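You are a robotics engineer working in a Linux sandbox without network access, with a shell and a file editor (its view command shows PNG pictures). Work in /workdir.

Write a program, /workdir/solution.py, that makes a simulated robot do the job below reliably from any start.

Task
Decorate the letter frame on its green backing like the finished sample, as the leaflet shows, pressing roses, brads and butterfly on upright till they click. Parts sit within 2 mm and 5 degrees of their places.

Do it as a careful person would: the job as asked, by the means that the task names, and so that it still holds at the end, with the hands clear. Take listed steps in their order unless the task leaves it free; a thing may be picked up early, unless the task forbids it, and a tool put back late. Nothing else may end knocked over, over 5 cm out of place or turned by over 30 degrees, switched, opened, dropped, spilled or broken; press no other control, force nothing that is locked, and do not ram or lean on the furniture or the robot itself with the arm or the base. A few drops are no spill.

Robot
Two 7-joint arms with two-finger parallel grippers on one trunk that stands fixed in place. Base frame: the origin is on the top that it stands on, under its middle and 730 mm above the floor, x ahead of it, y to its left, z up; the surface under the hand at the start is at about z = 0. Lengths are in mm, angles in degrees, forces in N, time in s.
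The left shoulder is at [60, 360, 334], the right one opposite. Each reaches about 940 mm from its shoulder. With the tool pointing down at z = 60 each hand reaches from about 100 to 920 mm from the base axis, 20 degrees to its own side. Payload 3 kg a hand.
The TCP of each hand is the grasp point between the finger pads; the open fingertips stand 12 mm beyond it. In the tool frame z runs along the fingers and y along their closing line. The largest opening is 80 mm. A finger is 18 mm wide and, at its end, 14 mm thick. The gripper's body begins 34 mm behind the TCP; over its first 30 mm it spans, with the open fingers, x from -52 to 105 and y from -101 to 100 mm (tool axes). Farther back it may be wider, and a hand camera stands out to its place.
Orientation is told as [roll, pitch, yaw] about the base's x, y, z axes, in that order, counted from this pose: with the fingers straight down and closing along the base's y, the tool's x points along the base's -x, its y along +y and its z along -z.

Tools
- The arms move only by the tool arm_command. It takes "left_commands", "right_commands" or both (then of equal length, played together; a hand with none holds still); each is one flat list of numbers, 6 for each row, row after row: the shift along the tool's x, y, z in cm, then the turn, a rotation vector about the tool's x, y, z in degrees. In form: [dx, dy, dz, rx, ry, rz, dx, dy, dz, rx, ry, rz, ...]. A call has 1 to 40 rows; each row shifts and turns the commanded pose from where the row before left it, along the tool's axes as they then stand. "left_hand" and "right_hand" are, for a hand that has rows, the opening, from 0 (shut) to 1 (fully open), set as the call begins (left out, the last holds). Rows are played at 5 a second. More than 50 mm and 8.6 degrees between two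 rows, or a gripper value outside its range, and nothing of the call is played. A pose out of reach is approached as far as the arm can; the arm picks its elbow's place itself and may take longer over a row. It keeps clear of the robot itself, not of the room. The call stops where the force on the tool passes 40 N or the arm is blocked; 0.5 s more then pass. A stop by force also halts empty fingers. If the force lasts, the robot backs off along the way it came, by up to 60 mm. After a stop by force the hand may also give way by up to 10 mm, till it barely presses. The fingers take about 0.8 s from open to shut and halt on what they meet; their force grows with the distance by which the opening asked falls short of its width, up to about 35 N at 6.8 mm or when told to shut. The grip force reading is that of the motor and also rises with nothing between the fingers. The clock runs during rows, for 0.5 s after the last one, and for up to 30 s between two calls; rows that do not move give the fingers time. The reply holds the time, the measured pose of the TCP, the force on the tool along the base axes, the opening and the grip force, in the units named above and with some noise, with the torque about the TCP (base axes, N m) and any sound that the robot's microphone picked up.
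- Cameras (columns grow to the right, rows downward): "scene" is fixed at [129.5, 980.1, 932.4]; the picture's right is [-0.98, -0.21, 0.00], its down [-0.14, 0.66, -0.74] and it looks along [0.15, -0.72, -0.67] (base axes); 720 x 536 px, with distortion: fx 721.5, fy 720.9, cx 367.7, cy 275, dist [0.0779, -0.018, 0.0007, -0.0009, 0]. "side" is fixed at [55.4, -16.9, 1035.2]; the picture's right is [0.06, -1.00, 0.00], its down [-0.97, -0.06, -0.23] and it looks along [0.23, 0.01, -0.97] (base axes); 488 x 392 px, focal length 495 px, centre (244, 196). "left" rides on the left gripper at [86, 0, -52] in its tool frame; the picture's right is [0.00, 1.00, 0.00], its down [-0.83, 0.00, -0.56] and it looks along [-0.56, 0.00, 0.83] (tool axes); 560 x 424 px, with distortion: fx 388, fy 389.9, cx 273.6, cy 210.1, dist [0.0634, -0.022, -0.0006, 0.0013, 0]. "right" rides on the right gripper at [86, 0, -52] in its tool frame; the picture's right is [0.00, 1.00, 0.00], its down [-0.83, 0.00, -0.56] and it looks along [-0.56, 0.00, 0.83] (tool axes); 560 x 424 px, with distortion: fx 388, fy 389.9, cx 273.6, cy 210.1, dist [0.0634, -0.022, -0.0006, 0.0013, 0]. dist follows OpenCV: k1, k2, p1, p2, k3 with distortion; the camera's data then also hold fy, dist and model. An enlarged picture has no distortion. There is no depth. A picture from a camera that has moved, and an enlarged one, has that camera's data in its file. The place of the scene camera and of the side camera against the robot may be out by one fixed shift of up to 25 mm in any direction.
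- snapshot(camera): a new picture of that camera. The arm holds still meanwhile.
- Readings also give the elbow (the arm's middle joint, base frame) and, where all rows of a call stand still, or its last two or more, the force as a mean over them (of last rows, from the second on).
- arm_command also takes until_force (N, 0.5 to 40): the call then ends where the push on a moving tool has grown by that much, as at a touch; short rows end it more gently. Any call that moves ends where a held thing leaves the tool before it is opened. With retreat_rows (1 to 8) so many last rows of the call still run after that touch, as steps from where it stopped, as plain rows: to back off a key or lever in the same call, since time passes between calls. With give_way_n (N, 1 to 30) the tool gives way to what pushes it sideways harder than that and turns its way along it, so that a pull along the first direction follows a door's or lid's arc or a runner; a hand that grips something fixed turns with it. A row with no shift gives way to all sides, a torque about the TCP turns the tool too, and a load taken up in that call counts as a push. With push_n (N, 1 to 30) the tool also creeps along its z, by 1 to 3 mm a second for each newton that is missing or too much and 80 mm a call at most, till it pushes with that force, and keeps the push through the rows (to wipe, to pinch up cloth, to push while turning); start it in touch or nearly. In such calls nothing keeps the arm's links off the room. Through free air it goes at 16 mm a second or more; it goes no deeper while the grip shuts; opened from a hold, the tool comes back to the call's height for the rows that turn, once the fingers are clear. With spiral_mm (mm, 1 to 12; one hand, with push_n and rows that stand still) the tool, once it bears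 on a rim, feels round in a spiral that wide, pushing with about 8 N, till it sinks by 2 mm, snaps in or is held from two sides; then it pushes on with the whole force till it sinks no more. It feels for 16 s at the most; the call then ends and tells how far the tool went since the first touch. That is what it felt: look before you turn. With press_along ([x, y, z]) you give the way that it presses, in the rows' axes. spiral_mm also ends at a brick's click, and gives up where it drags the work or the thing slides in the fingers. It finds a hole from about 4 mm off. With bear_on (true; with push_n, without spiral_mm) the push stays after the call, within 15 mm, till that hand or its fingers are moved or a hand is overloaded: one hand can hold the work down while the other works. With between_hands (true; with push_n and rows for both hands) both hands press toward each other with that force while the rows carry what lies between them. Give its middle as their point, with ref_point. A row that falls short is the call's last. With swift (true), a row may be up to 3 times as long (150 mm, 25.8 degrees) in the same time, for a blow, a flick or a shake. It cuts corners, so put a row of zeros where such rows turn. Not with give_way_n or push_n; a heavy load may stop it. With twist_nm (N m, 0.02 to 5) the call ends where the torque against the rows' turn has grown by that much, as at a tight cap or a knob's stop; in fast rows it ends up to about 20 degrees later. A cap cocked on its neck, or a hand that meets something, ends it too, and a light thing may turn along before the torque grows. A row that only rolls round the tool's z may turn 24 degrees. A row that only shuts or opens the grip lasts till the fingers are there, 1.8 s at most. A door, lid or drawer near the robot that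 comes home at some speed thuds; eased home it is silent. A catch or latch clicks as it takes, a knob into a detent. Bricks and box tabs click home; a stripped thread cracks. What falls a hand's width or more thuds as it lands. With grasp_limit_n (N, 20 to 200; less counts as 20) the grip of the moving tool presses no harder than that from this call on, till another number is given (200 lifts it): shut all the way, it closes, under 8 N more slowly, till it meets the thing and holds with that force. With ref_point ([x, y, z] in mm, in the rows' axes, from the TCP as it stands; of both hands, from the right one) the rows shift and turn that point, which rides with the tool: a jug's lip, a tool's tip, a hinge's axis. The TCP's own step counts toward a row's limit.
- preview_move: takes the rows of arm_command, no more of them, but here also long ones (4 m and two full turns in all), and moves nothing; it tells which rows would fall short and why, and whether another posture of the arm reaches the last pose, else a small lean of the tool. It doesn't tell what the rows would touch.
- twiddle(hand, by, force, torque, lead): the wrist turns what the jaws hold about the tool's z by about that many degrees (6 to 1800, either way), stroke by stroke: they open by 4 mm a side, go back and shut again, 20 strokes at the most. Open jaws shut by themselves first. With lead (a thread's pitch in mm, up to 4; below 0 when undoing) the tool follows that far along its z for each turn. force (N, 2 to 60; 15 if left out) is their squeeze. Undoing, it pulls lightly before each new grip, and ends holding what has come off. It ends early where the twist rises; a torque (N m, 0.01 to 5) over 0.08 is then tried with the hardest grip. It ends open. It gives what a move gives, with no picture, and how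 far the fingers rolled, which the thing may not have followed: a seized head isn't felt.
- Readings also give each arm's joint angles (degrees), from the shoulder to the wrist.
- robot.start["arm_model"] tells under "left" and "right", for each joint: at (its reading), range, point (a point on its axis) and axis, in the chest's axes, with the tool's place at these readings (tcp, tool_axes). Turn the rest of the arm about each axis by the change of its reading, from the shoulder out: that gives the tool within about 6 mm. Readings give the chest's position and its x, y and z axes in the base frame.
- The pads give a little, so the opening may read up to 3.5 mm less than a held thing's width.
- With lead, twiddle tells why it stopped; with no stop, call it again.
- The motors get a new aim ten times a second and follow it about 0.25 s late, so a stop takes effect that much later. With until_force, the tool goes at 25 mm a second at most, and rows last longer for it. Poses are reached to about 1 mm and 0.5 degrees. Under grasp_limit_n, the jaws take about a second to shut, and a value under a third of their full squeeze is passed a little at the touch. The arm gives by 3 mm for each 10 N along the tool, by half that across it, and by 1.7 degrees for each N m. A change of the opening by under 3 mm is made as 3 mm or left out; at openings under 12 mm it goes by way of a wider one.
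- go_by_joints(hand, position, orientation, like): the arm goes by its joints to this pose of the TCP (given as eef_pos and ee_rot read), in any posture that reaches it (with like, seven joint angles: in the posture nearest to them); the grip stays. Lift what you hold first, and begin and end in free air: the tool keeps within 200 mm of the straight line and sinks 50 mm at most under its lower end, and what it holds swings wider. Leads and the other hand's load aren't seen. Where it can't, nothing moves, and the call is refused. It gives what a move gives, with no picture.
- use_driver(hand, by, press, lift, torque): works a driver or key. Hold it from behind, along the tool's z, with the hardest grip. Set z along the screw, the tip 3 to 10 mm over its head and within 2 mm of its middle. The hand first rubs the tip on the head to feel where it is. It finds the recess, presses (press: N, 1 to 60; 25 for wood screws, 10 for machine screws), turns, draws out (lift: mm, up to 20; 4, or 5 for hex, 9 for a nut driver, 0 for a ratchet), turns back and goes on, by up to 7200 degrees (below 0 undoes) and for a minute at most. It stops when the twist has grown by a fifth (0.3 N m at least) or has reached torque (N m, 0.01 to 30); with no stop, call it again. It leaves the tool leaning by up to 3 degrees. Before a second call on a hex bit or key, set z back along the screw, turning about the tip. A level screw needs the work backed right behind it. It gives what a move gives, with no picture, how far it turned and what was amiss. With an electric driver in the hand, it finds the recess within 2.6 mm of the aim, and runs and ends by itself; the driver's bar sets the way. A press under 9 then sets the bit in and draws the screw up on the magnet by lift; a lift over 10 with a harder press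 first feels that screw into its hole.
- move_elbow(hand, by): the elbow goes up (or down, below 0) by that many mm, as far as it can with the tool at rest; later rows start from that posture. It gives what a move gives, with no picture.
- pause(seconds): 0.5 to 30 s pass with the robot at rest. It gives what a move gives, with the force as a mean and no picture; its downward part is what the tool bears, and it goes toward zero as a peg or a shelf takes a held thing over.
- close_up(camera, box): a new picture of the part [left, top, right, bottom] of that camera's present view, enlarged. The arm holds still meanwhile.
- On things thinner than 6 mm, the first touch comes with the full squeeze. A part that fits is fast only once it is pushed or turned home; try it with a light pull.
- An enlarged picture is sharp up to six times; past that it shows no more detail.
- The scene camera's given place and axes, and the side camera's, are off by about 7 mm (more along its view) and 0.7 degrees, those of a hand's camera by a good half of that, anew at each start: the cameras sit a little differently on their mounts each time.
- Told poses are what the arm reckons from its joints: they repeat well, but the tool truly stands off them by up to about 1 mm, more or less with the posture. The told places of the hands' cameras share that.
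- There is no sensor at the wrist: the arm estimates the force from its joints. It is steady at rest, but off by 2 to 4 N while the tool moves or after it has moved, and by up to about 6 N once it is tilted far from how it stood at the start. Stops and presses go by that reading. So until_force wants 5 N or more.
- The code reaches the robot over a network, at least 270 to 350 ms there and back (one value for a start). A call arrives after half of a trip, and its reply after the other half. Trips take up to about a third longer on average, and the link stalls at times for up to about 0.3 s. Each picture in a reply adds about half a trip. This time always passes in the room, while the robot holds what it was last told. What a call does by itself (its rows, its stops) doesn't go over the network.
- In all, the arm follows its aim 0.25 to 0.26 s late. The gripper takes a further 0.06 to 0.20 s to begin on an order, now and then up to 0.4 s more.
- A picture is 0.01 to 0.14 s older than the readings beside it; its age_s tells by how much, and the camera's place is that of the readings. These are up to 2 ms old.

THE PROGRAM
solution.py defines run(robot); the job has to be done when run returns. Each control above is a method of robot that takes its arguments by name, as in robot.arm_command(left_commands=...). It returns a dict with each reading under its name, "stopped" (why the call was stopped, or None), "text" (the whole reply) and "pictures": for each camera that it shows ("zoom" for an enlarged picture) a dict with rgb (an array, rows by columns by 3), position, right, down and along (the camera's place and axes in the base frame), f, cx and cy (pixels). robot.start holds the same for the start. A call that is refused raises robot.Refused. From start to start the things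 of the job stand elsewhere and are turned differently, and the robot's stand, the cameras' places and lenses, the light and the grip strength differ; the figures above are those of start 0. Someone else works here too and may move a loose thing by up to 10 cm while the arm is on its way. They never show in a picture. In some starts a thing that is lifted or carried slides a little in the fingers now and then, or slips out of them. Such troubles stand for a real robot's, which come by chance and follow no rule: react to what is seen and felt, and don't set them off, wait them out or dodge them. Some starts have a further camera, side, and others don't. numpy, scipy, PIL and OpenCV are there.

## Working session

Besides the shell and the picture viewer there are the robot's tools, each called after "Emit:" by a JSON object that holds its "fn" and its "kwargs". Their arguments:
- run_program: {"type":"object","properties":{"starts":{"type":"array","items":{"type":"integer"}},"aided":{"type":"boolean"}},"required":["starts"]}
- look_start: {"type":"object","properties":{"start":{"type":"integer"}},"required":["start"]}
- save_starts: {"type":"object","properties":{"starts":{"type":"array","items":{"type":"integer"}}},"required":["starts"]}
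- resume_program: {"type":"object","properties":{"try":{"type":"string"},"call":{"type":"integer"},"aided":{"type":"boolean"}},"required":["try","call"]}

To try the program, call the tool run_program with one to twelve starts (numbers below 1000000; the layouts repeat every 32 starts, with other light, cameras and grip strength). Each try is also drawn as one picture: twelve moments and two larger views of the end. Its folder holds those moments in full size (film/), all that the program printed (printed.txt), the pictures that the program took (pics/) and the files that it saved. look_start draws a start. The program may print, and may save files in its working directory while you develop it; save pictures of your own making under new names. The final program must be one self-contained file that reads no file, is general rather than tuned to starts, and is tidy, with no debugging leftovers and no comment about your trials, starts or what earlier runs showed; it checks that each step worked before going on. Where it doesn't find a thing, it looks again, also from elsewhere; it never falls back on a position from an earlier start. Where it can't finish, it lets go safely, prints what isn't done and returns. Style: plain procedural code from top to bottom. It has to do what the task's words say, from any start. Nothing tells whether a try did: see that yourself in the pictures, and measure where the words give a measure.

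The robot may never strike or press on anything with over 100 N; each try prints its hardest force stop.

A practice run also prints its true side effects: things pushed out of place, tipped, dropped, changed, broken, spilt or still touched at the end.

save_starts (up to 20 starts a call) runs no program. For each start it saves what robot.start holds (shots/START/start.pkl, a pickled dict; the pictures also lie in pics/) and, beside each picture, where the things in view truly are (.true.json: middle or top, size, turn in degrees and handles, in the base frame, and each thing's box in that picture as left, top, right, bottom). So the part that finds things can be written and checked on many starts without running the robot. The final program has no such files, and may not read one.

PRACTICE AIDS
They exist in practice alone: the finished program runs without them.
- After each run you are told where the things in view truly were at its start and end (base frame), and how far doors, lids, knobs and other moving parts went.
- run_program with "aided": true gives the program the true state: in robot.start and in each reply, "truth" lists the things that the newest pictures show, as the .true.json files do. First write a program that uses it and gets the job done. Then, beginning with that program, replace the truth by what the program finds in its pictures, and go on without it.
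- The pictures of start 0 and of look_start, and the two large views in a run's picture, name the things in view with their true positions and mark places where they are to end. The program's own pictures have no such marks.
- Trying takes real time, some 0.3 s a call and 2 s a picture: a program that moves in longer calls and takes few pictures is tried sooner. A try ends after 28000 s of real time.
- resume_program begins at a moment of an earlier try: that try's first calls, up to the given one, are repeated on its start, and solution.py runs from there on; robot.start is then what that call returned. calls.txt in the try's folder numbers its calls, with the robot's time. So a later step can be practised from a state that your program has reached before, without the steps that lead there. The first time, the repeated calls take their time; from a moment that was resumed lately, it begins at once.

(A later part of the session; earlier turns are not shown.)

View /workdir/v/a.png

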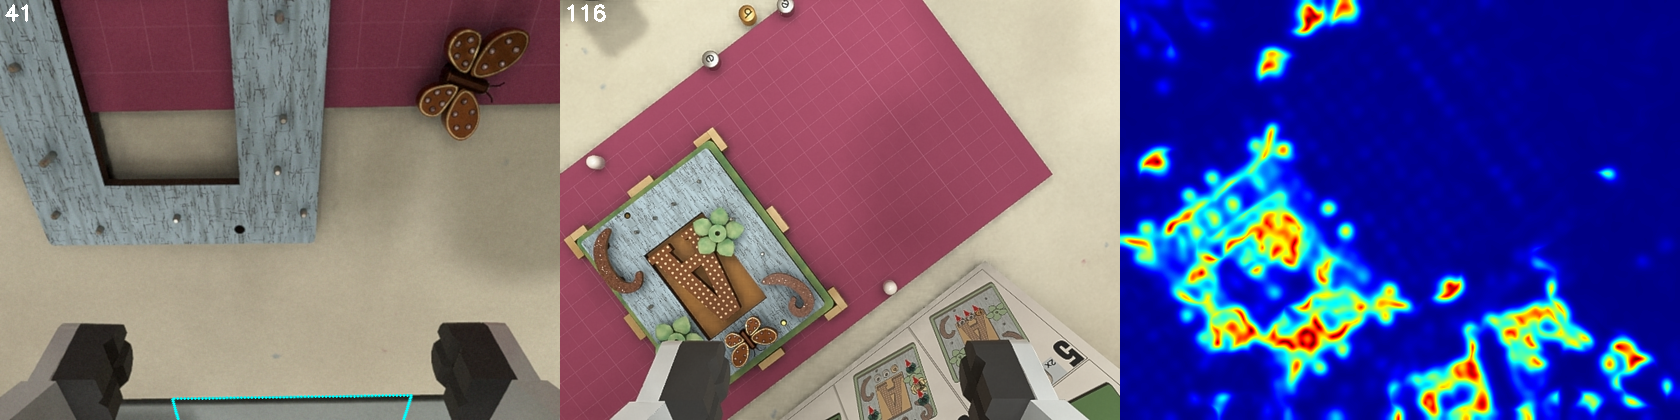

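```bash
cd /workdir; ls; wc -l src/*
```

```text
G.pkl
an1.py
an2.py
an3.py
ba.py
ba2.py
build.py
cals.pkl
data.py
dev_head.py
inst.py
kin.py
mktab.py
mod1.py
mod2.py
mod3.py
montage.py
pics
ref.pkl
rows.pkl
run1.py
run2.py
run3.py
run4.py
run5.py
run6.py
run7.py
run8.py
runs
shots
solution.py
src
src_old3
start0
t1.py
t2.py
t3.py
t4.py
t5.py
t6.py
t7.py
t8.py
t9.py
t_cal.py
tables.json
tables0.py
tr1.py
tr2.py
truth.py
v
vw.py
xlib.py
yb.json
   11 src/00_head.py
  181 src/10_arm.py
  151 src/20_motion.py
   92 src/30_pictures.py
  125 src/35_edges.py
   59 src/40_tables.py
   89 src/42_shapes.py
   63 src/44_kinds.py
   71 src/45_fitting.py
  149 src/50_spotting.py
  159 src/55_search.py
  171 src/60_planning.py
  204 src/70_handling.py
   62 src/90_run.py
 1587 total
```

```bash
cd /workdir; cat src/00_head* src/10_arm* src/20_motion*
```

```text
"""Decorates the letter frame: finds the parts with the hand cameras and sets them on their pegs in the leaflet's order."""
from types import SimpleNamespace

import cv2
import numpy as np
from numpy.linalg import norm
from scipy.interpolate import CubicSpline
from scipy.optimize import least_squares
from scipy.spatial.transform import Rotation


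# ---------------------------------------------------------------- geometry

UP = np.array([0.0, 0.0, 1.0])
DOWN = np.diag([-1.0, 1.0, -1.0])


def turn(axis, degrees):
    """Rotation matrices about x, y or z (axis 0, 1, 2) for one angle or many."""
    a = np.radians(degrees)
    i, j = (axis + 1) % 3, (axis + 2) % 3
    R = np.zeros(np.shape(a) + (3, 3))
    R[..., axis, axis] = 1
    R[..., i, i] = R[..., j, j] = np.cos(a)
    R[..., j, i] = np.sin(a)
    R[..., i, j] = -np.sin(a)
    return R


def twist(vector):
    """Rotation matrix of a rotation vector in degrees."""
    return Rotation.from_rotvec(vector, degrees=True).as_matrix()


def twist_of(R):
    return Rotation.from_matrix(R).as_rotvec(degrees=True)


def tool_axes(yaw, lean=0.0, roll=0.0):
    """Tool pointing down; a positive lean tips it about its closing line, raising the camera."""
    return turn(2, yaw) @ turn(1, lean) @ turn(0, roll) @ DOWN


def wrap(degrees, period=360.0):
    return (degrees + period / 2) % period - period / 2


def unit(v):
    return v / np.maximum(norm(v, axis=-1, keepdims=True), 1e-9)


def heading(v):
    return np.degrees(np.arctan2(v[1], v[0]))


def within(points, width, height, u=0.0, v=0.0):
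    return (abs(points[..., 0] - u) < width / 2) & (abs(points[..., 1] - v) < height / 2)


def tilt_of(R):
    return np.degrees(np.arccos(np.clip(R[2, 2], -1, 1)))


# ---------------------------------------------------------------- the arms' model

HANDS = ("left", "right")
OTHER = {"left": "right", "right": "left"}
MIRROR = {"left": -1.0, "right": 1.0}
SHOULDER = {"left": np.array([60.0, 360.0, 334.0]), "right": np.array([60.0, -360.0, 334.0])}
LINKS = [(0, 0, 0), (0, 0, -90), (0, 316, 90), (82.5, 0, 90), (-82.5, 384, -90), (0, 0, 90), (88, 0, 90)]
JOINT_LOW = np.array([-164.0, -99, -164, 6, -164, -33, -209])
JOINT_HIGH = np.array([164.0, 99, 164, 169, 164, 179, 119])
REST = np.array([12.0, -15, 0, 100, 0, 95, 0])

# Balls that cover an arm: link, centre in that link's axes, radius. Link 7 is the tool.
ARM_BALLS = np.array(
    [(1, 0, 0, z, 62) for z in (-65, 0, 65)]
    + [(2, 0, 0, z, 60) for z in (-230, -170, -110)] + [(2, 35, 35, -55, 58)]
    + [(3, 0, 0, z, 60) for z in (-52, 0, 52)] + [(3, -45, 45, 30, 58)]
    + [(4, 0, 0, -285, 60), (4, 0, 15, -225, 58), (4, 0, 60, -165, 40), (4, 0, 80, -115, 32),
       (4, 0, 80, -65, 38), (4, 0, 65, 0, 54), (4, 0, 0, 0, 54)]
    + [(6, 0, 0, z, 47) for z in (-35, 5, 45, 70)] + [(6, 38, 38, 80, 26), (6, 50, 50, 80, 22)], float)
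TOOL_BALLS = np.array(
    [(7, 0, y, z, 25) for y in (-80, -48, -16, 16, 48, 80) for z in (-58, -98)]
    + [(7, -36, 0, -58, 21), (7, 55, 0, -74, 12), (7, 87, 0, -54, 20)], float)
NO_LOAD = np.zeros((0, 5))
FINGERTIP = 12.0


def link_frames(hand, joints):
    """Origins and axes of the seven links and the tool for each row of joint readings."""
    s = MIRROR[hand]
    q = np.atleast_2d(joints) * [s, 1, s, -1, s, -1, s] + [0, 0, 0, 0, 0, 180, 45 * s]
    p, R = np.tile(SHOULDER[hand], (len(q), 1)), np.tile(np.eye(3), (len(q), 1, 1))
    origins, axes = [], []
    for i, (a, d, alpha) in enumerate(LINKS):
        p = p + R[:, :, 0] * a
        R = R @ turn(0, alpha) @ turn(2, q[:, i])
        p = p + R[:, :, 2] * d
        origins.append(p)
        axes.append(R)
    origins.append(p + R[:, :, 2] * 207)
    axes.append(R @ turn(2, 180 - 45 * s))
    return np.stack(origins, 1), np.stack(axes, 1)


def postures(hand, p, R, step=6.0):
    """All joint readings that put the tool at this pose, the last joint taken in steps."""
    s = MIRROR[hand]
    q7 = np.arange(-162, 163, step)
    R6 = R @ turn(2, 45 * s - 180 - q7) @ turn(0, -90)
    v = SHOULDER[hand] - (p - 207 * R[:, 2] - 88 * R6[:, :, 0])
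    upper, fore = np.hypot(316, 82.5), np.hypot(384, 82.5)
    bend = (upper ** 2 + fore ** 2 - (v * v).sum(1)) / (2 * upper * fore)
    q4 = np.arccos(np.clip(bend, -1, 1)) - np.arctan(82.5 / 316) - np.arctan(82.5 / 384) - np.pi
    across = np.sign(82.5 - 82.5 * np.cos(q4) - 316 * np.sin(q4))
    v6 = np.einsum("nij,ni->nj", R6, v)
    along = (82.5 * np.sin(q4) - 316 * np.cos(q4) - 384) / np.hypot(v6[:, 0], v6[:, 1])
    ok = (abs(bend) < 1) & (abs(along) < 1)
    q4, q7, R6, v, v6, across, along = (a[ok] for a in (np.degrees(q4), q7, R6, v, v6, across, along))
    found = []
    for wrist in (1, -1):
        q6 = np.degrees(np.arctan2(v6[:, 0], v6[:, 1]) + wrist * np.arccos(along))
        R5 = R6 @ turn(2, -q6) @ turn(0, -90)
        v5 = np.einsum("nij,ni->jn", R5, v)
        q5 = -np.degrees(np.arctan2(v5[1] * across, v5[0] * across))
        R3 = R5 @ turn(2, -q5) @ turn(0, 90) @ turn(2, -q4) @ turn(0, -90)
        for e in (1, -1):
            q1 = np.degrees(np.arctan2(e * R3[:, 1, 2], e * R3[:, 0, 2]))
            q2 = e * np.degrees(np.arccos(np.clip(R3[:, 2, 2], -1, 1)))
            q3 = np.degrees(np.arctan2(e * R3[:, 2, 1], -e * R3[:, 2, 0]))
            found.append(np.c_[s * q1, q2, s * q3, -q4, s * q5, wrap(180 - q6), s * q7 - 45])
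    J = np.concatenate(found)
    return J[((J > JOINT_LOW + 1) & (J < JOINT_HIGH - 1)).all(1)]


def ball_centres(hand, joints, balls):
    origins, axes = link_frames(hand, joints)
    link = balls[:, 0].astype(int)
    return origins[:, link] + np.einsum("nkij,kj->nki", axes[:, link], balls[:, 1:4])


def box_distance(c, low, high):
    return norm(np.maximum(np.maximum(np.subtract(low, c), c - high), 0), axis=-1)


def room_distance(job, c):
    """Distance of points from the walls, the leaflet and sample, the pole and the fixed cameras."""
    x, y, z = c[..., 0], c[..., 1], c[..., 2]
    middle = job.backing.p[1]
    display = np.maximum.reduce([(520 + 0.5 * z - x) / 1.118, z - 272, y - middle - 370])
    rise = np.maximum(z - 120, 0)
    pole = np.hypot(x + 0.09 * rise, y) - 22 - 0.2 * rise
    foot = np.minimum(box_distance(c, (-125, -30, 85), (72, 30, 122)), np.maximum(np.hypot(x, y) - 47, z - 90))
    chair = np.maximum(x + 170, z - 260)
    cameras = [norm(c - place, axis=-1) - 60 for place in job.fixed_cameras]
    return np.minimum.reduce([745 - x, y - middle + 625, display, pole, foot, chair] + cameras)


def column_distance(hand, c):
    """Distance of points from the space round an arm's foot and column that the controller keeps free."""
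    r = np.hypot(c[..., 0] - 60, c[..., 1] - 0.99 * SHOULDER[hand][1])
    drums = [np.stack([r - radius, c[..., 2] - top]) for radius, top in ((102, 95), (91, 146), (70, 300))]
    return np.min([np.minimum(d.max(0), 0) + norm(np.maximum(d, 0), axis=0) for d in drums], 0)


def clearance(job, hand, joints, floor=0.0, other=REST, opening=80.0):
    """Free space round an arm and its load in each posture: to the room, the other arm, itself and a level floor."""
    balls = np.r_[ARM_BALLS, TOOL_BALLS, [(7, 0, side * (opening / 2 + 6), 0, 13) for side in (-1, 0, 1)], job.load[hand]]
    link, radius = balls[:, 0], balls[:, 4]
    c = ball_centres(hand, joints, balls)
    fixed = np.minimum.reduce([room_distance(job, c), column_distance(OTHER[hand], c), c[..., 2] - floor])
    fixed[:, link >= 4] = np.minimum(fixed[:, link >= 4], column_distance(hand, c[:, link >= 4]))
    gaps = [(fixed - radius).min(1)]
    far = np.r_[ARM_BALLS, TOOL_BALLS]
    wrist, inner = (link >= 6) | (link == 4) & (balls[:, 3] > -100), link <= 2
    for a, ra, b, rb in [(c[:, wrist], radius[wrist], c[:, inner], radius[inner]),
                         (c, radius + 15, ball_centres(OTHER[hand], other, far), far[:, 4])]:
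        squared = (a * a).sum(2)[:, :, None] + (b * b).sum(2)[:, None] - 2 * a @ b.transpose(0, 2, 1)
        gaps.append((np.sqrt(np.maximum(squared, 0)) - ra[:, None] - rb).min((1, 2)))
    return np.minimum.reduce(gaps)


def strain(hand, joints):
    """How awkward each posture is: near a joint's end, near a singularity, or with the elbow swung out."""
    origins, axes = link_frames(hand, joints)
    spin = axes[:, :7, :, 2]
    jacobian = np.concatenate([np.cross(spin, origins[:, 7:] - origins[:, :7]) / 300, spin], 2)
    weakest = np.linalg.svd(jacobian, compute_uv=False)[:, -1]
    room = np.minimum(joints - JOINT_LOW, JOINT_HIGH - joints) / [15, 12, 15, 9, 15, 12, 20]
    return (4 * (np.maximum(1 - room, 0) ** 2).sum(1) + 6 * np.maximum(1 - weakest / 0.2, 0) ** 2
            + (joints[:, 2] / 110) ** 2 + (joints[:, 4] / 160) ** 2 + (joints[:, 0] / 130) ** 2)
# ---------------------------------------------------------------- moving

CRUISE_FLOOR = 44.0
STILL = [0.0] * 6


class Setback(Exception):
    """A step did not come off; the caller looks again and tries anew."""


def pose(job, hand):
    """The tool's measured place and axes."""
    turned = Rotation.from_euler("xyz", job.now[hand + "_ee_rot"], degrees=True).as_matrix()
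    return job.now[hand + "_eef_pos"] + job.bias[hand], turned @ DOWN


def joints_now(job, hand):
    return np.array(job.now[hand + "_joint angles"], float)


def opening_now(job, hand):
    return job.now[hand + "_opening"]


def force_now(job, hand):
    return np.array(job.now[hand + "_wrist_force"], float)


def play(job, hand, rows, opening=None, **options):
    """One arm_command for one hand."""
    options[hand + "_commands"] = [float(v) for row in rows for v in row]
    if opening is not None:
        options[hand + "_hand"] = float(np.clip(opening / 80, 0, 1))
    job.now = job.robot.arm_command(**options)
    if job.now["stopped"]:
        job.aim[hand] = pose(job, hand)
    return job.now["stopped"]


def slide(job, hand, p, R=None, speed=150.0, rest=0, **options):
    """Moves the tool on a straight line; gives the reason if the move was stopped."""
    p0, R0 = job.aim[hand]
    R = R0 if R is None else R
    spin = twist_of(R0.T @ R)
    count = int(np.ceil(max(norm(p - p0) / (0.2 * speed), norm(spin) / 8, 1)))
    rows = [np.r_[(R0 @ twist(spin * i / count)).T @ (p - p0) / count / 10, spin / count] for i in range(count)]
    rows += [STILL] * rest
    job.aim[hand] = (np.array(p, float), R)
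    for first in range(0, len(rows), 40):
        if play(job, hand, rows[first:first + 40], **options):
            break
    if norm(pose(job, hand)[0] - job.aim[hand][0]) > 6:
        job.aim[hand] = pose(job, hand)
    return job.now["stopped"]


def move(job, hand, p, R, **options):
    """A straight move through free air that has to arrive."""
    if slide(job, hand, p, R, rest=1, **options) or norm(pose(job, hand)[0] - p) > 4:
        raise Setback("the arm did not get to its place")


def steer(job, hand, p, R, speed=25.0, tolerance=0.15):
    """Moves the tool to a pose and trims the aim until the readings agree with it."""
    slide(job, hand, p, R, speed, rest=1, until_force=12)
    for _ in range(4):
        here, axes = pose(job, hand)
        if job.now["stopped"] or norm(p - here) > 4:
            raise Setback("the arm did not get to its place")
        if norm(p - here) < tolerance and norm(twist_of(R @ axes.T)) < tolerance:
            return
        slide(job, hand, job.aim[hand][0] + p - here, R @ axes.T @ job.aim[hand][1], rest=1)


def between(a, b, step=4.0):
    return np.linspace(a, b, int(abs(b - a).max() / step) + 2)


def way_is_free(job, hand, a, b, needed):
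    return clearance(job, hand, between(a, b), CRUISE_FLOOR - needed, joints_now(job, OTHER[hand])).min() >= needed


def find_way(job, hand, start, goal):
    """Postures to pass through from start to goal, all clear of the room and the robot."""
    other = joints_now(job, OTHER[hand])
    most = clearance(job, hand, np.array([start, goal]), 0, other).min()
    for needed in (min(20, most - 2), min(8, most - 5)):
        if way_is_free(job, hand, start, goal, needed):
            return [goal]
        share = job.random.uniform(0, 1, (600, 1))
        vias = start + share * (goal - start) + job.random.normal(0, 1, (600, 7)) * job.random.uniform(3, 35, (600, 1))
        vias += job.random.uniform(0, 1, (600, 1)) ** 2 * (REST - vias) * [1, 1, 1, 1, 0, 1, 0]
        vias = np.clip(vias, JOINT_LOW + 8, JOINT_HIGH - 8)
        vias = vias[clearance(job, hand, vias, CRUISE_FLOOR, other) > 25]
        vias = vias[np.argsort(norm(vias - start, axis=1) + norm(vias - goal, axis=1))][:120]
        outward, inward = [], []
        for via in vias:
            leaves, arrives = way_is_free(job, hand, start, via, needed), way_is_free(job, hand, via, goal, needed)
            if leaves and arrives:
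                return [via, goal]
            if leaves or arrives:
                (outward if leaves else inward).append(via)
        for a in outward[:6]:
            for b in inward[:6]:
                if way_is_free(job, hand, a, b, needed):
                    return [a, b, goal]
    raise Setback("no free way for the arm")


def swing(job, hand, goal, target=None):
    """Takes the arm by its joints to a posture, in legs short enough to keep to the checked way."""
    stops = [joints_now(job, hand)]
    for corner in find_way(job, hand, stops[0], goal):
        stops += list(between(stops[-1], corner, 75.0)[1:])
    origins, axes = link_frames(hand, np.array(stops))
    for i in range(1, len(stops)):
        p, R = target if target and i == len(stops) - 1 else (origins[i, 7], axes[i, 7])
        angles = Rotation.from_matrix(R @ DOWN).as_euler("xyz", degrees=True)
        try:
            job.now = job.robot.go_by_joints(hand=hand, position=(p - job.bias[hand]).tolist(),
                                             orientation=angles.tolist(), like=stops[i].tolist())
        except job.robot.Refused as refusal:
            raise Setback(f"the arm refused a move: {refusal}")
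        job.aim[hand] = (p, R)
        if job.now["stopped"] or norm(pose(job, hand)[0] - p) > 8:
            job.aim[hand] = pose(job, hand)
            raise Setback("the arm was stopped on its way")


def park(job, hand):
    if abs(joints_now(job, hand) - REST).max() > 5:
        swing(job, hand, REST)


def best_posture(job, hand, p, R, near, floor=0.0, pull=1.0, opening=80.0):
    """The easiest posture for a tool pose, with a liking for those near a given one; and its cost."""
    J = postures(hand, p, R)
    if not len(J):
        return None, np.inf
    free = clearance(job, hand, J, floor, opening=opening)
    cost = strain(hand, J) + 6 * np.maximum(1 - free / 25, 0) ** 2 + 8 * np.maximum(3 - free, 0)
    cost += pull * (norm(J - near, axis=1) / 150) ** 2
    return J[np.argmin(cost)], cost.min()


def go_to(job, hand, p, R, posture):
    """Takes the tool through free air to a pose, after getting the other arm out of the way."""
    park(job, OTHER[hand])
    job.hand = hand
    swing(job, hand, posture, (p, R))
    play(job, hand, [STILL])
```

```bash
cd /workdir; cat src/30_pictures* src/35_edges* src/42_shapes* src/44_kinds*
```

```text
# ---------------------------------------------------------------- pictures

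CAMERA_PLACE = np.array([86.0, 0.0, -52.0])
CAMERA_AXES = np.array([[0, 1, 0], [-1, 0, 0], [0, 0, 1]]) @ turn(1, 34.26)
FINGER_BLOCKS = [(-0.3, 15.5, -10, 13), (8, 22, -22, -6), (13, 29, -40, -16)]


def view_of(picture, fix, cast, tcp, opening):
    """A picture with its camera's corrected place, the slopes of its colours and what the fingers hide."""
    R = np.array([picture[k] for k in ("right", "down", "along")], float).T @ CAMERA_AXES
    view = SimpleNamespace(rgb=picture["rgb"], f=picture["f"], centre=np.array([picture["cx"], picture["cy"]]),
                           tool=(tcp, R), opening=opening, cast=cast, directions=None)
    view.tones = cv2.GaussianBlur(np.log(view.rgb.astype(np.float32) + 20), (0, 0), 0.9)
    view.slopes = [cv2.Sobel(view.tones, -1, dx, 1 - dx, scale=1 / 8) for dx in (1, 0)]
    view.grain = 0.008 + 1.5 * np.median(norm(view.slopes[0], axis=2))
    correct(view, fix)
    view.hidden = np.zeros(view.rgb.shape[:2], np.uint8)
    for side in (-1, 1):
        for inner, outer, back, front in FINGER_BLOCKS:
            block = [(x, side * (opening / 2 + y), z) for x in (-10, 10) for y in (inner, outer) for z in (back, front)]
            cv2.fillConvexPoly(view.hidden, cv2.convexHull(project(view, block @ R.T + tcp).astype(np.int32)), 1)
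    return view


def correct(view, fix):
    """Applies a camera's mounting error: a shift and a turn, both in its own axes."""
    p, R = view.tool
    view.position = p + R @ (CAMERA_PLACE + fix[:3] @ CAMERA_AXES)
    view.axes = twist(fix[3:]).T @ CAMERA_AXES @ R.T


def project(view, points):
    q = (points - view.position) @ view.axes.T
    return q[..., :2] / np.maximum(q[..., 2:], 1) * view.f + view.centre


def on_level(view, pixels, z):
    """Where the rays through these pixels meet a level plane."""
    rays = (pixels - view.centre) / view.f @ view.axes[:2] + view.axes[2]
    return view.position + rays * (z - view.position[2]) / rays[..., 2:]


def sample(image, pixels):
    """The image's values at a table of pixel places; zero outside it."""
    return cv2.remap(image, pixels.astype(np.float32), None, cv2.INTER_LINEAR)


def in_picture(view, pixels, margin=2):
    return ((pixels > margin) & (pixels < np.array(view.rgb.shape[1::-1]) - 1 - margin)).all(-1)


def photograph(job, hand, point=None, size=None):
    """A picture by a hand's camera: its whole view, or enlarged to show so many mm round a point."""
    box = np.array([0.0, 0, 560, 420])
    if point is not None:
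        p, R = pose(job, hand)
        q = CAMERA_AXES @ (R.T @ (point - p) - CAMERA_PLACE)
        lens, fix = job.robot.start["pictures"][hand], job.fix[hand]
        q = twist(fix[3:]).T @ (q - fix[:3])
        half = np.clip(size / 2 * lens["f"] / q[2], 35, 210) * np.array([4 / 3, 1])
        middle = np.clip(q[:2] / q[2] * lens["f"] + [lens["cx"], lens["cy"]], half, [560, 424] - half)
        box = np.clip(np.r_[middle - half, middle + half], 0, [560, 424, 560, 424])
    picture = job.robot.close_up(camera=hand, box=box.tolist())["pictures"]["zoom"]
    return view_of(picture, job.fix[hand], job.cast[hand], pose(job, hand)[0], opening_now(job, hand))


def viewpoint(point, yaw, lean, slant, distance):
    """The tool's pose from which its camera sees a point from that far, slanted that much from the vertical."""
    R = tool_axes(yaw, lean)
    return point + distance * turn(2, yaw) @ turn(1, -slant) @ UP - R @ CAMERA_PLACE, R


def stand_to_see(job, hands, point, stances, yaws=range(0, 360, 30)):
    """Takes a camera to the handiest of these stances (lean, slant, distance; the first is liked best)."""
    choices = []
    for hand in hands:
        for rank, stance in enumerate(stances):
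            for yaw in yaws:
                p, R = viewpoint(point, yaw, *stance)
                if min(room_distance(job, p), column_distance(hand, p)) > 15:
                    J, cost = best_posture(job, hand, p, R, joints_now(job, hand), CRUISE_FLOOR)
                    choices.append((cost + 1.5 * rank, hand, yaw, J, p, R))
            if choices and min(c[0] for c in choices) < 1.5 * rank + 2.5:
                break
    for cost, hand, yaw, J, p, R in sorted(choices, key=lambda c: c[0])[:6]:
        if cost < 20:
            try:
                go_to(job, hand, p, R, J)
                return hand, yaw
            except Setback as trouble:
                print(f"Trying another viewpoint: {trouble}")
    raise Setback("no viewpoint can be reached")
# ---------------------------------------------------------------- edges

def ring(corners, z=None, step=1.2):
    """Evenly spaced points along a closed outline, each with its tangent (six numbers a row)."""
    corners = np.array(corners, float)
    if z is not None:
        corners = np.c_[corners, np.full(len(corners), z)]
    closed = np.r_[corners, corners[:1]]
    run = np.r_[0, np.cumsum(norm(np.diff(closed, axis=0), axis=1))]
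    at = (np.arange(max(int(run[-1] / step), 12)) + 0.5) / max(int(run[-1] / step), 12) * run[-1]
    before, here, after = (np.stack([np.interp(at + d, run, c, period=run[-1]) for c in closed.T], 1) for d in (-0.4, 0, 0.4))
    return np.c_[here, unit(after - before)]


def with_tangents(points):
    return np.c_[points, unit(np.gradient(points, axis=0))]


def rectangle(width, height, u=0.0, v=0.0):
    return np.array([[-1, -1], [1, -1], [1, 1], [-1, 1]]) * [width / 2, height / 2] + [u, v]


def circle(radius, u=0.0, v=0.0, count=36):
    a = np.arange(count) * 2 * np.pi / count
    return radius * np.c_[np.cos(a), np.sin(a)] + [u, v]


def carried(lines, p, R):
    """Points with tangents, taken from a part's axes to the base's."""
    return np.c_[lines[:, :3] @ R.T + p, lines[:, 3:6] @ R.T]


def traced(view, lines):
    """Where outline points fall in a picture, their outward normals there, and the pixels per mm."""
    pixels = project(view, lines[:, :3])
    normals = unit(project(view, lines[:, :3] + 0.2 * lines[:, 3:6]) - pixels)[:, ::-1] * [-1, 1]
    return pixels, normals, view.f / np.maximum((lines[:, :3] - view.position) @ view.axes[2], 1)


def edge_profiles(view, pixels, normals, scale, offsets):
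    """How steeply the colour changes across the outline, at these offsets in mm from each of its points."""
    places = pixels[:, None] + normals[:, None] * (offsets * scale[:, None])[..., None]
    gx, gy = (sample(slope, places) for slope in view.slopes)
    nx, ny = normals[:, None, None, 0], normals[:, None, None, 1]
    across, along = norm(gx * nx + gy * ny, axis=-1), norm(gy * nx - gx * ny, axis=-1)
    return np.maximum(across - along, 0) * in_picture(view, places)


def strongest_edges(view, lines, reach):
    """For each outline point: its pixel, its normal in mm per pixel, the offset of the best edge, and whether there is one."""
    pixels, normals, scale = traced(view, lines)
    offsets = np.linspace(-reach, reach, 41)
    profile = edge_profiles(view, pixels, normals, scale, offsets)
    best, peak = profile.argmax(1), profile.max(1)
    crest = np.maximum(profile - 0.6 * peak[:, None], 0) * (abs(offsets - offsets[best, None]) < 2.5 / scale[:, None])
    found = (peak > 0.025) & (best > 0) & (best < 40) & in_picture(view, pixels)
    return pixels, normals / scale[:, None], crest @ offsets / (crest.sum(1) + 1e-9), found


def behind_fingers(view, pixels):
    x, y = np.clip(pixels, 0, [559, 419]).astype(int).T
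    return view.hidden[y, x] > 0


def mosaic(views, centre, size, z, cell):
    """A plan of the table at one level, and where it was seen: rows run along x and columns along y."""
    x, y = (c + np.arange(-s / 2, s / 2, cell) for c, s in zip(centre, size))
    places = np.stack(np.broadcast_arrays(x[:, None], y, float(z)), -1)
    plans = []
    for view in views:
        pixels = project(view, places)
        seen = in_picture(view, pixels) & (sample(view.hidden, pixels) == 0)
        plans.append((sample(view.tones, pixels), seen))
    return places, plans


BACKING_LINES = np.r_[ring(rectangle(84, 120, 0, 4), 0, 2.5), ring(rectangle(179.7, 219.7), 0, 4)]


def spot_backing(views):
    """The backing's rough place and turn, from its yellow-green colour."""
    places, plans = mosaic(views, (330, -30), (460, 1200), 14, 2)
    yellow = np.max([np.where(seen, tones[..., 1] - tones[..., 2], -1) for tones, seen in plans], 0)
    level = cv2.blur(yellow, (70, 70))
    peak = np.unravel_index(level.argmax(), level.shape)
    mask = cv2.morphologyEx(np.uint8(yellow > level.max() - 0.22), cv2.MORPH_OPEN, np.ones((25, 25)))
    labels = cv2.connectedComponents(mask)[1]
    middle, sides, angle = cv2.minAreaRect(places[labels == labels[peak]][:, :2].astype(np.float32))
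    if not labels[peak] or abs(max(sides) - 220) > 35 or abs(min(sides) - 180) > 35:
        raise Setback("the backing is not in sight")
    return np.array([*middle, 14.0]), turn(2, angle + 90 * (sides[0] > sides[1]))


def finger_lines(view):
    """The fingers' ends and the edges of their metal backs, where the camera sees them."""
    ends = [((8.3, 2, 10.2), (8.3, 12, 10.2)), ((9, 9.1, -3), (9, 9.1, 7)), ((9, 13.95, -3), (9, 13.95, 7))]
    lines = [(np.linspace(*end, 12) + [0, view.opening / 2, 0]) * [1, side, 1] for end in ends for side in (1, -1)]
    return carried(np.concatenate([with_tangents(line) for line in lines]), *view.tool)


def calibrate(views, p, R):
    """A camera's mounting error and the backing's pose, from several pictures of the backing and the fingers."""
    def lines(view, x):
        return np.r_[carried(BACKING_LINES, p + x[6:9], R @ turn(2, x[9])), finger_lines(view)]

    x = np.zeros(10)
    for reach in (9, 6, 3, 2, 1.2, 0.8):
        matches = []
        for view in views:
            correct(view, x[:6])
            pixels, normals, offsets, found = strongest_edges(view, lines(view, x), reach)
            on_finger = np.arange(len(pixels)) >= len(BACKING_LINES)
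            matches.append((pixels, normals, offsets, found * np.where(on_finger, 3 * (reach < 3), ~behind_fingers(view, pixels))))

        def misfit(x):
            gaps = [x[:6] * [0.03, 0.03, 0.03, 0.2, 0.2, 0.2]]
            for view, (pixels, normals, offsets, weights) in zip(views, matches):
                correct(view, x[:6])
                gap = ((project(view, lines(view, x)[:, :3]) - pixels) * normals).sum(1) - offsets
                gaps.append((gap * weights)[weights > 0])
            return np.concatenate(gaps)

        x = least_squares(misfit, x, loss="cauchy", f_scale=max(reach / 4, 0.4)).x
        agreement = (abs(misfit(x)) < 0.5).sum() / (len(views) * len(pixels))
    return x[:6], (p + x[6:9], R @ turn(2, x[9])), agreement
def spline(points, count):
    """Points on a smooth curve through the given ones."""
    run = np.r_[0, np.cumsum(norm(np.diff(np.array(points)[:, :2], axis=0), axis=1))]
    return CubicSpline(run, points, bc_type="natural")(np.linspace(0, run[-1], count))


def stroke(path):
    """The outline of a pen stroke with round ends, along rows of u, v and half its width."""
    path = spline(path, 36)
    index = np.r_[0:36, [35] * 5, 35:-1:-1, [0] * 5]
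    angle = np.radians(heading(np.gradient(path[:, :2], axis=0).T)[index] + np.r_[[-90] * 36, -60:90:30, [90] * 36, 120:270:30])
    return path[index, :2] + path[index, 2:] * np.c_[np.cos(angle), np.sin(angle)]


def at_heights(outline, *heights):
    return [np.c_[outline, np.full(len(outline), float(z))] for z in heights]


def mirrored(half, factor=(-1, 1)):
    return np.r_[half, np.array(half)[::-1] * factor]


def turned_solid(profile, u=0.0, v=0.0):
    """Points on a round body with these pairs of radius and height."""
    return np.concatenate([at_heights(circle(radius, u, v, 28), z)[0] for radius, z in profile])


def shape_of(lumps=(), sheets=(), top=(), under=()):
    """A part's form: convex lumps and flat sheets, with the lines that show from above and from below."""
    pieces = list(lumps) + list(sheets)
    ends = np.cumsum([len(piece) for piece in pieces])
    cloud = np.concatenate(pieces)
    return SimpleNamespace(
        cloud=cloud, pieces=[(slice(end - len(piece), end), i < len(lumps)) for i, (piece, end) in enumerate(zip(pieces, ends))],
        top=np.concatenate([np.zeros((0, 6)), *top]), under=np.concatenate([np.zeros((0, 6)), *under]),
        middle=np.array([0, 0, cloud[:, 2].max() / 2]), radius=norm(cloud[:, :2], axis=1).max())


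def foot_lines(radius):
    return [ring(circle(radius), 0), ring(circle(2.55), 0, 0.8)]


def rose_shape(petals, stem):
    rims = [spline(np.reshape(petal, (-1, 3)), 12) for petal in petals]
    root = turned_solid([(stem - 2, 7.5)])[::4]
    heart = turned_solid([(stem - 2, 7.5), (4, np.max(rims, (0, 1))[2])])
    lumps = [np.r_[rim, root] for rim in rims] + [heart, turned_solid([(stem, 0), (stem, 7.5)])]
    return shape_of(lumps, top=[with_tangents(rim)[1:-1] for rim in rims], under=foot_lines(stem))


def brad_shape(strokes):
    body = turned_solid([(8.9, 0), (8.9, 5), (8.9, 9.6), (8.2, 10.3), (6, 10.9)])
    lines = [ring(stroke(np.c_[path, [0.74] * len(path)]), 11.2, 0.7) for path in strokes]
    return shape_of([body], top=lines, under=foot_lines(8.9))


def swirl_shape(path, sockets):
    outline = stroke(path)
    return shape_of([turned_solid([(4.8, 0), (4.8, 6)], *socket) for socket in sockets],
                    at_heights(outline, 5.7, 8, 10), [ring(outline, 10)])


def make_shapes():
    """The forms of all kinds of parts; each has its origin on its underside, the backing on its top."""
    border = np.r_[rectangle(163.7, 203.7)[[0, 1, 2, 3, 0]], rectangle(76, 112, 0, 4)[[0, 1, 2, 3, 0]]]
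    holes = [ring(circle(3.3, *peg), 8) for peg in FRAME_HOLES]
    letter, eye = mirrored(LETTER_HALF), mirrored(LETTER_EYE)[1:]
    wings = [spline(np.reshape(wing, (-1, 2)), 32) * (side, 1) for wing in WINGS for side in (1, -1)]
    body = np.concatenate(at_heights(stroke([(0, -8.8, 3.4), (0, 8.8, 3.4)])[::3], 8, 12.7))
    leaves = [mirrored(LEAF, (1, -1, 1)) @ turn(2, 72 * i).T for i in range(5)]
    dome = [(7, 0), (7, 4)] + [(7 * np.cos(a), 8.2 + 7.2 * np.sin(a)) for a in np.linspace(0, 1.5, 8)]
    bow = np.radians(np.linspace(-3, 314, 12))
    return {
        "backing": shape_of([], at_heights(rectangle(179.7, 219.7), 0), [BACKING_LINES]),
        "frame": shape_of([], at_heights(border, 0, 8), [ring(border[:4], 8, 3), ring(border[5:9], 8, 2)] + holes),
        "curled swirl": swirl_shape(CURLED_PATH, [(-9, 8), (6, -20)]),
        "long swirl": swirl_shape(LONG_PATH, [(7.5, 15), (-2, -24)]),
        "letter": shape_of([turned_solid([(5, 0), (5, 6)], *foot) for foot in [(0, 36), (-19, -33), (19, -38)]],
                           at_heights(np.r_[letter, letter[:1], eye, eye[:1]], 6.2, 10, 13.5),
                           [ring(letter, 13.5, 2), ring(eye, 13.5, 2)]),
        "butterfly": shape_of([np.concatenate(at_heights(wing, 5, 11.7)) for wing in wings] + [body] + [turned_solid([(8.2, 0), (8.2, 6)])],
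                              top=[ring(wing, 11.7) for wing in wings], under=foot_lines(8.2)),
        "collar": shape_of(leaves + [turned_solid([(8, 0), (8.9, 8)])], top=[ring(circle(8.9), 8), ring(circle(2.55), 8, 0.8)]),
        "pearl": shape_of([turned_solid(dome)], under=foot_lines(7)),
        "brass brad": brad_shape([[(-2.9, 4.5), (-2.9, -4.6)], circle(2.8, 0, -1.75, 12)[np.r_[7:12, 0:6]]]),
        "steel brad": brad_shape([[(-3.1, 0), (3.1, 0)], np.c_[3.1 * np.cos(bow), 3.6 * np.sin(bow)]]),
        "teal rose": rose_shape(TEAL_PETALS, 7.3),
        "pink rose": rose_shape(PINK_PETALS, 7.3),
        "cream rose": rose_shape(CREAM_PETALS, 7.3)}
SHAPES = make_shapes()


def outline_grips(shape):
    """Further grips across a flat part, wherever two facing spots of its outline meet the pads."""
    found = []
    for angle in range(0, 180, 15):
        q = (shape.top[:, :3] @ turn(2, angle))[:, :2]
        options = []
        for offset in range(-24, 25, 3):
            pad, core = q[abs(q[:, 1] - offset) < 9], q[abs(q[:, 1] - offset) < 6]
            if len(core) > 8:
                a, b = pad[pad[:, 0].argmin()], pad[pad[:, 0].argmax()]
                slant = abs(a[1] - b[1]) / (b[0] - a[0] + 8) + (b[0] - a[0] - np.ptp(core[:, 0])) / 6
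                if b[0] - a[0] < 68 and slant < 0.5:
                    middle = turn(2, angle)[:2, :2] @ ((a[0] + b[0]) / 2, offset)
                    options.append((*middle, angle, b[0] - a[0], 6 + 12 * slant + abs(offset) / 6))
        found += sorted(options, key=lambda grip: grip[4])[:3]
    return found


def kind_of(name, tint, tips, grips, waist=None, tipped=(), period=360, clicks=False):
    """What there is to know about a kind of part.

    tint: its colour; tips: the lowest and highest level for the fingertips;
    grips: the middle, direction, width and drawback of each (those without one also suit the part's seat);
    waist: where a round part is held when it lies tipped over; tipped: the tilts at which it then rests.
    """
    grips = [(*grip, 0) for grip in grips] + ([] if waist or name in ("frame", "collar") else outline_grips(SHAPES[name]))
    return SimpleNamespace(shape=SHAPES[name], tint=np.array(tint), tips=tips, grips=grips, waist=waist,
                           tipped=tipped, period=period, clicks=clicks)


def round_kind(name, tint, tips, width, waist, tipped, period=360):
    return kind_of(name, tint, tips, [(0, 0, angle, width) for angle in range(0, 180, 15)], waist, tipped, period, True)


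KINDS = {
    "frame": kind_of("frame", (-0.05, 0.03), (1.6, 3), [(-60, 4, 0, 44), (60, 4, 0, 44), (0, 81, 90, 42), (0, -77, 90, 50)]),
    "curled swirl": kind_of("curled swirl", (0.40, -0.28), (3, 6), [(1.9, -16.2, 44, 12.3), (0, 12, 0, 28.5)]),
    "long swirl": kind_of("long swirl", (0.42, -0.30), (3, 6), [(8.4, 0.1, 174, 12.6), (6.6, -8.1, 164, 13)]),
    "letter": kind_of("letter", (0.44, -0.42), (9.3, 10.3), [(0, 4, 0, 45.6)]),
    "butterfly": kind_of("butterfly", (0.53, -0.56), (3.5, 7), [(0, -1.1, 90, 26.5)], clicks=True),
    "collar": kind_of("collar", (-0.13, -0.43), (2, 4), [(*turn(2, a)[:2, 0] * 2.5, a, 48.5) for a in range(0, 360, 72)], period=72),
    "pearl": round_kind("pearl", (0.10, -0.10), (2.5, 5.5), 14, 7, (98, 125, 150, 175), 1),
    "brass brad": round_kind("brass brad", (0.39, -0.64), (2.5, 5.5), 17.8, 5, (35, 90, 180)),
    "steel brad": round_kind("steel brad", (0.12, -0.08), (2.5, 5.5), 17.8, 5, (35, 90, 180)),
    "teal rose": round_kind("teal rose", (-0.32, -0.21), (5, 9), 23.6, 12, (62, 180)),
    "pink rose": round_kind("pink rose", (0.52, 0.02), (5, 9), 32, 13, (45, 180)),
    "cream rose": round_kind("cream rose", (0.11, -0.32), (5, 9), 36.4, 14, (38, 180))}

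# The leaflet's order: each part, what it sits on, its place there, and how far its pegs stand up.
DESIGN = [
    ("frame", "backing", (0, 0, 0), 8),
    ("curled swirl", "frame", (-65, 70, 8), 5), ("long swirl", "frame", (65, -60, 8), 5), ("letter", "backing", (0, 0, 0), 5),
    ("butterfly", "frame", (0, 81, 8), 5), ("collar", "frame", (60, 40, 8), 13), ("collar", "frame", (-60, -26, 8), 13),
    ("pearl", "frame", (70, 78, 8), 5), ("pearl", "frame", (47, 89, 8), 5),
    ("brass brad", "frame", (-20, -75, 8), 5), ("steel brad", "frame", (4, -75, 8), 5), ("steel brad", "frame", (28, -75, 8), 5),
    ("teal rose", "frame", (-62, 21, 8), 5), ("teal rose", "frame", (63, -5, 8), 5), ("teal rose", "frame", (-55, -78, 8), 5),
    ("pink rose", "frame", (60, 40, 16), 5), ("cream rose", "frame", (-60, -26, 16), 5)]
FRAME_PEGS = [(-74, 78, 13), (-59, 50, 13), (72.5, -45, 13), (63, -84, 13)] + [
    (u, v, z + rise) for kind, base, (u, v, z), rise in DESIGN if base == "frame" and "swirl" not in kind]
ORANGE_TINT = np.array([0.40, -0.635])
```

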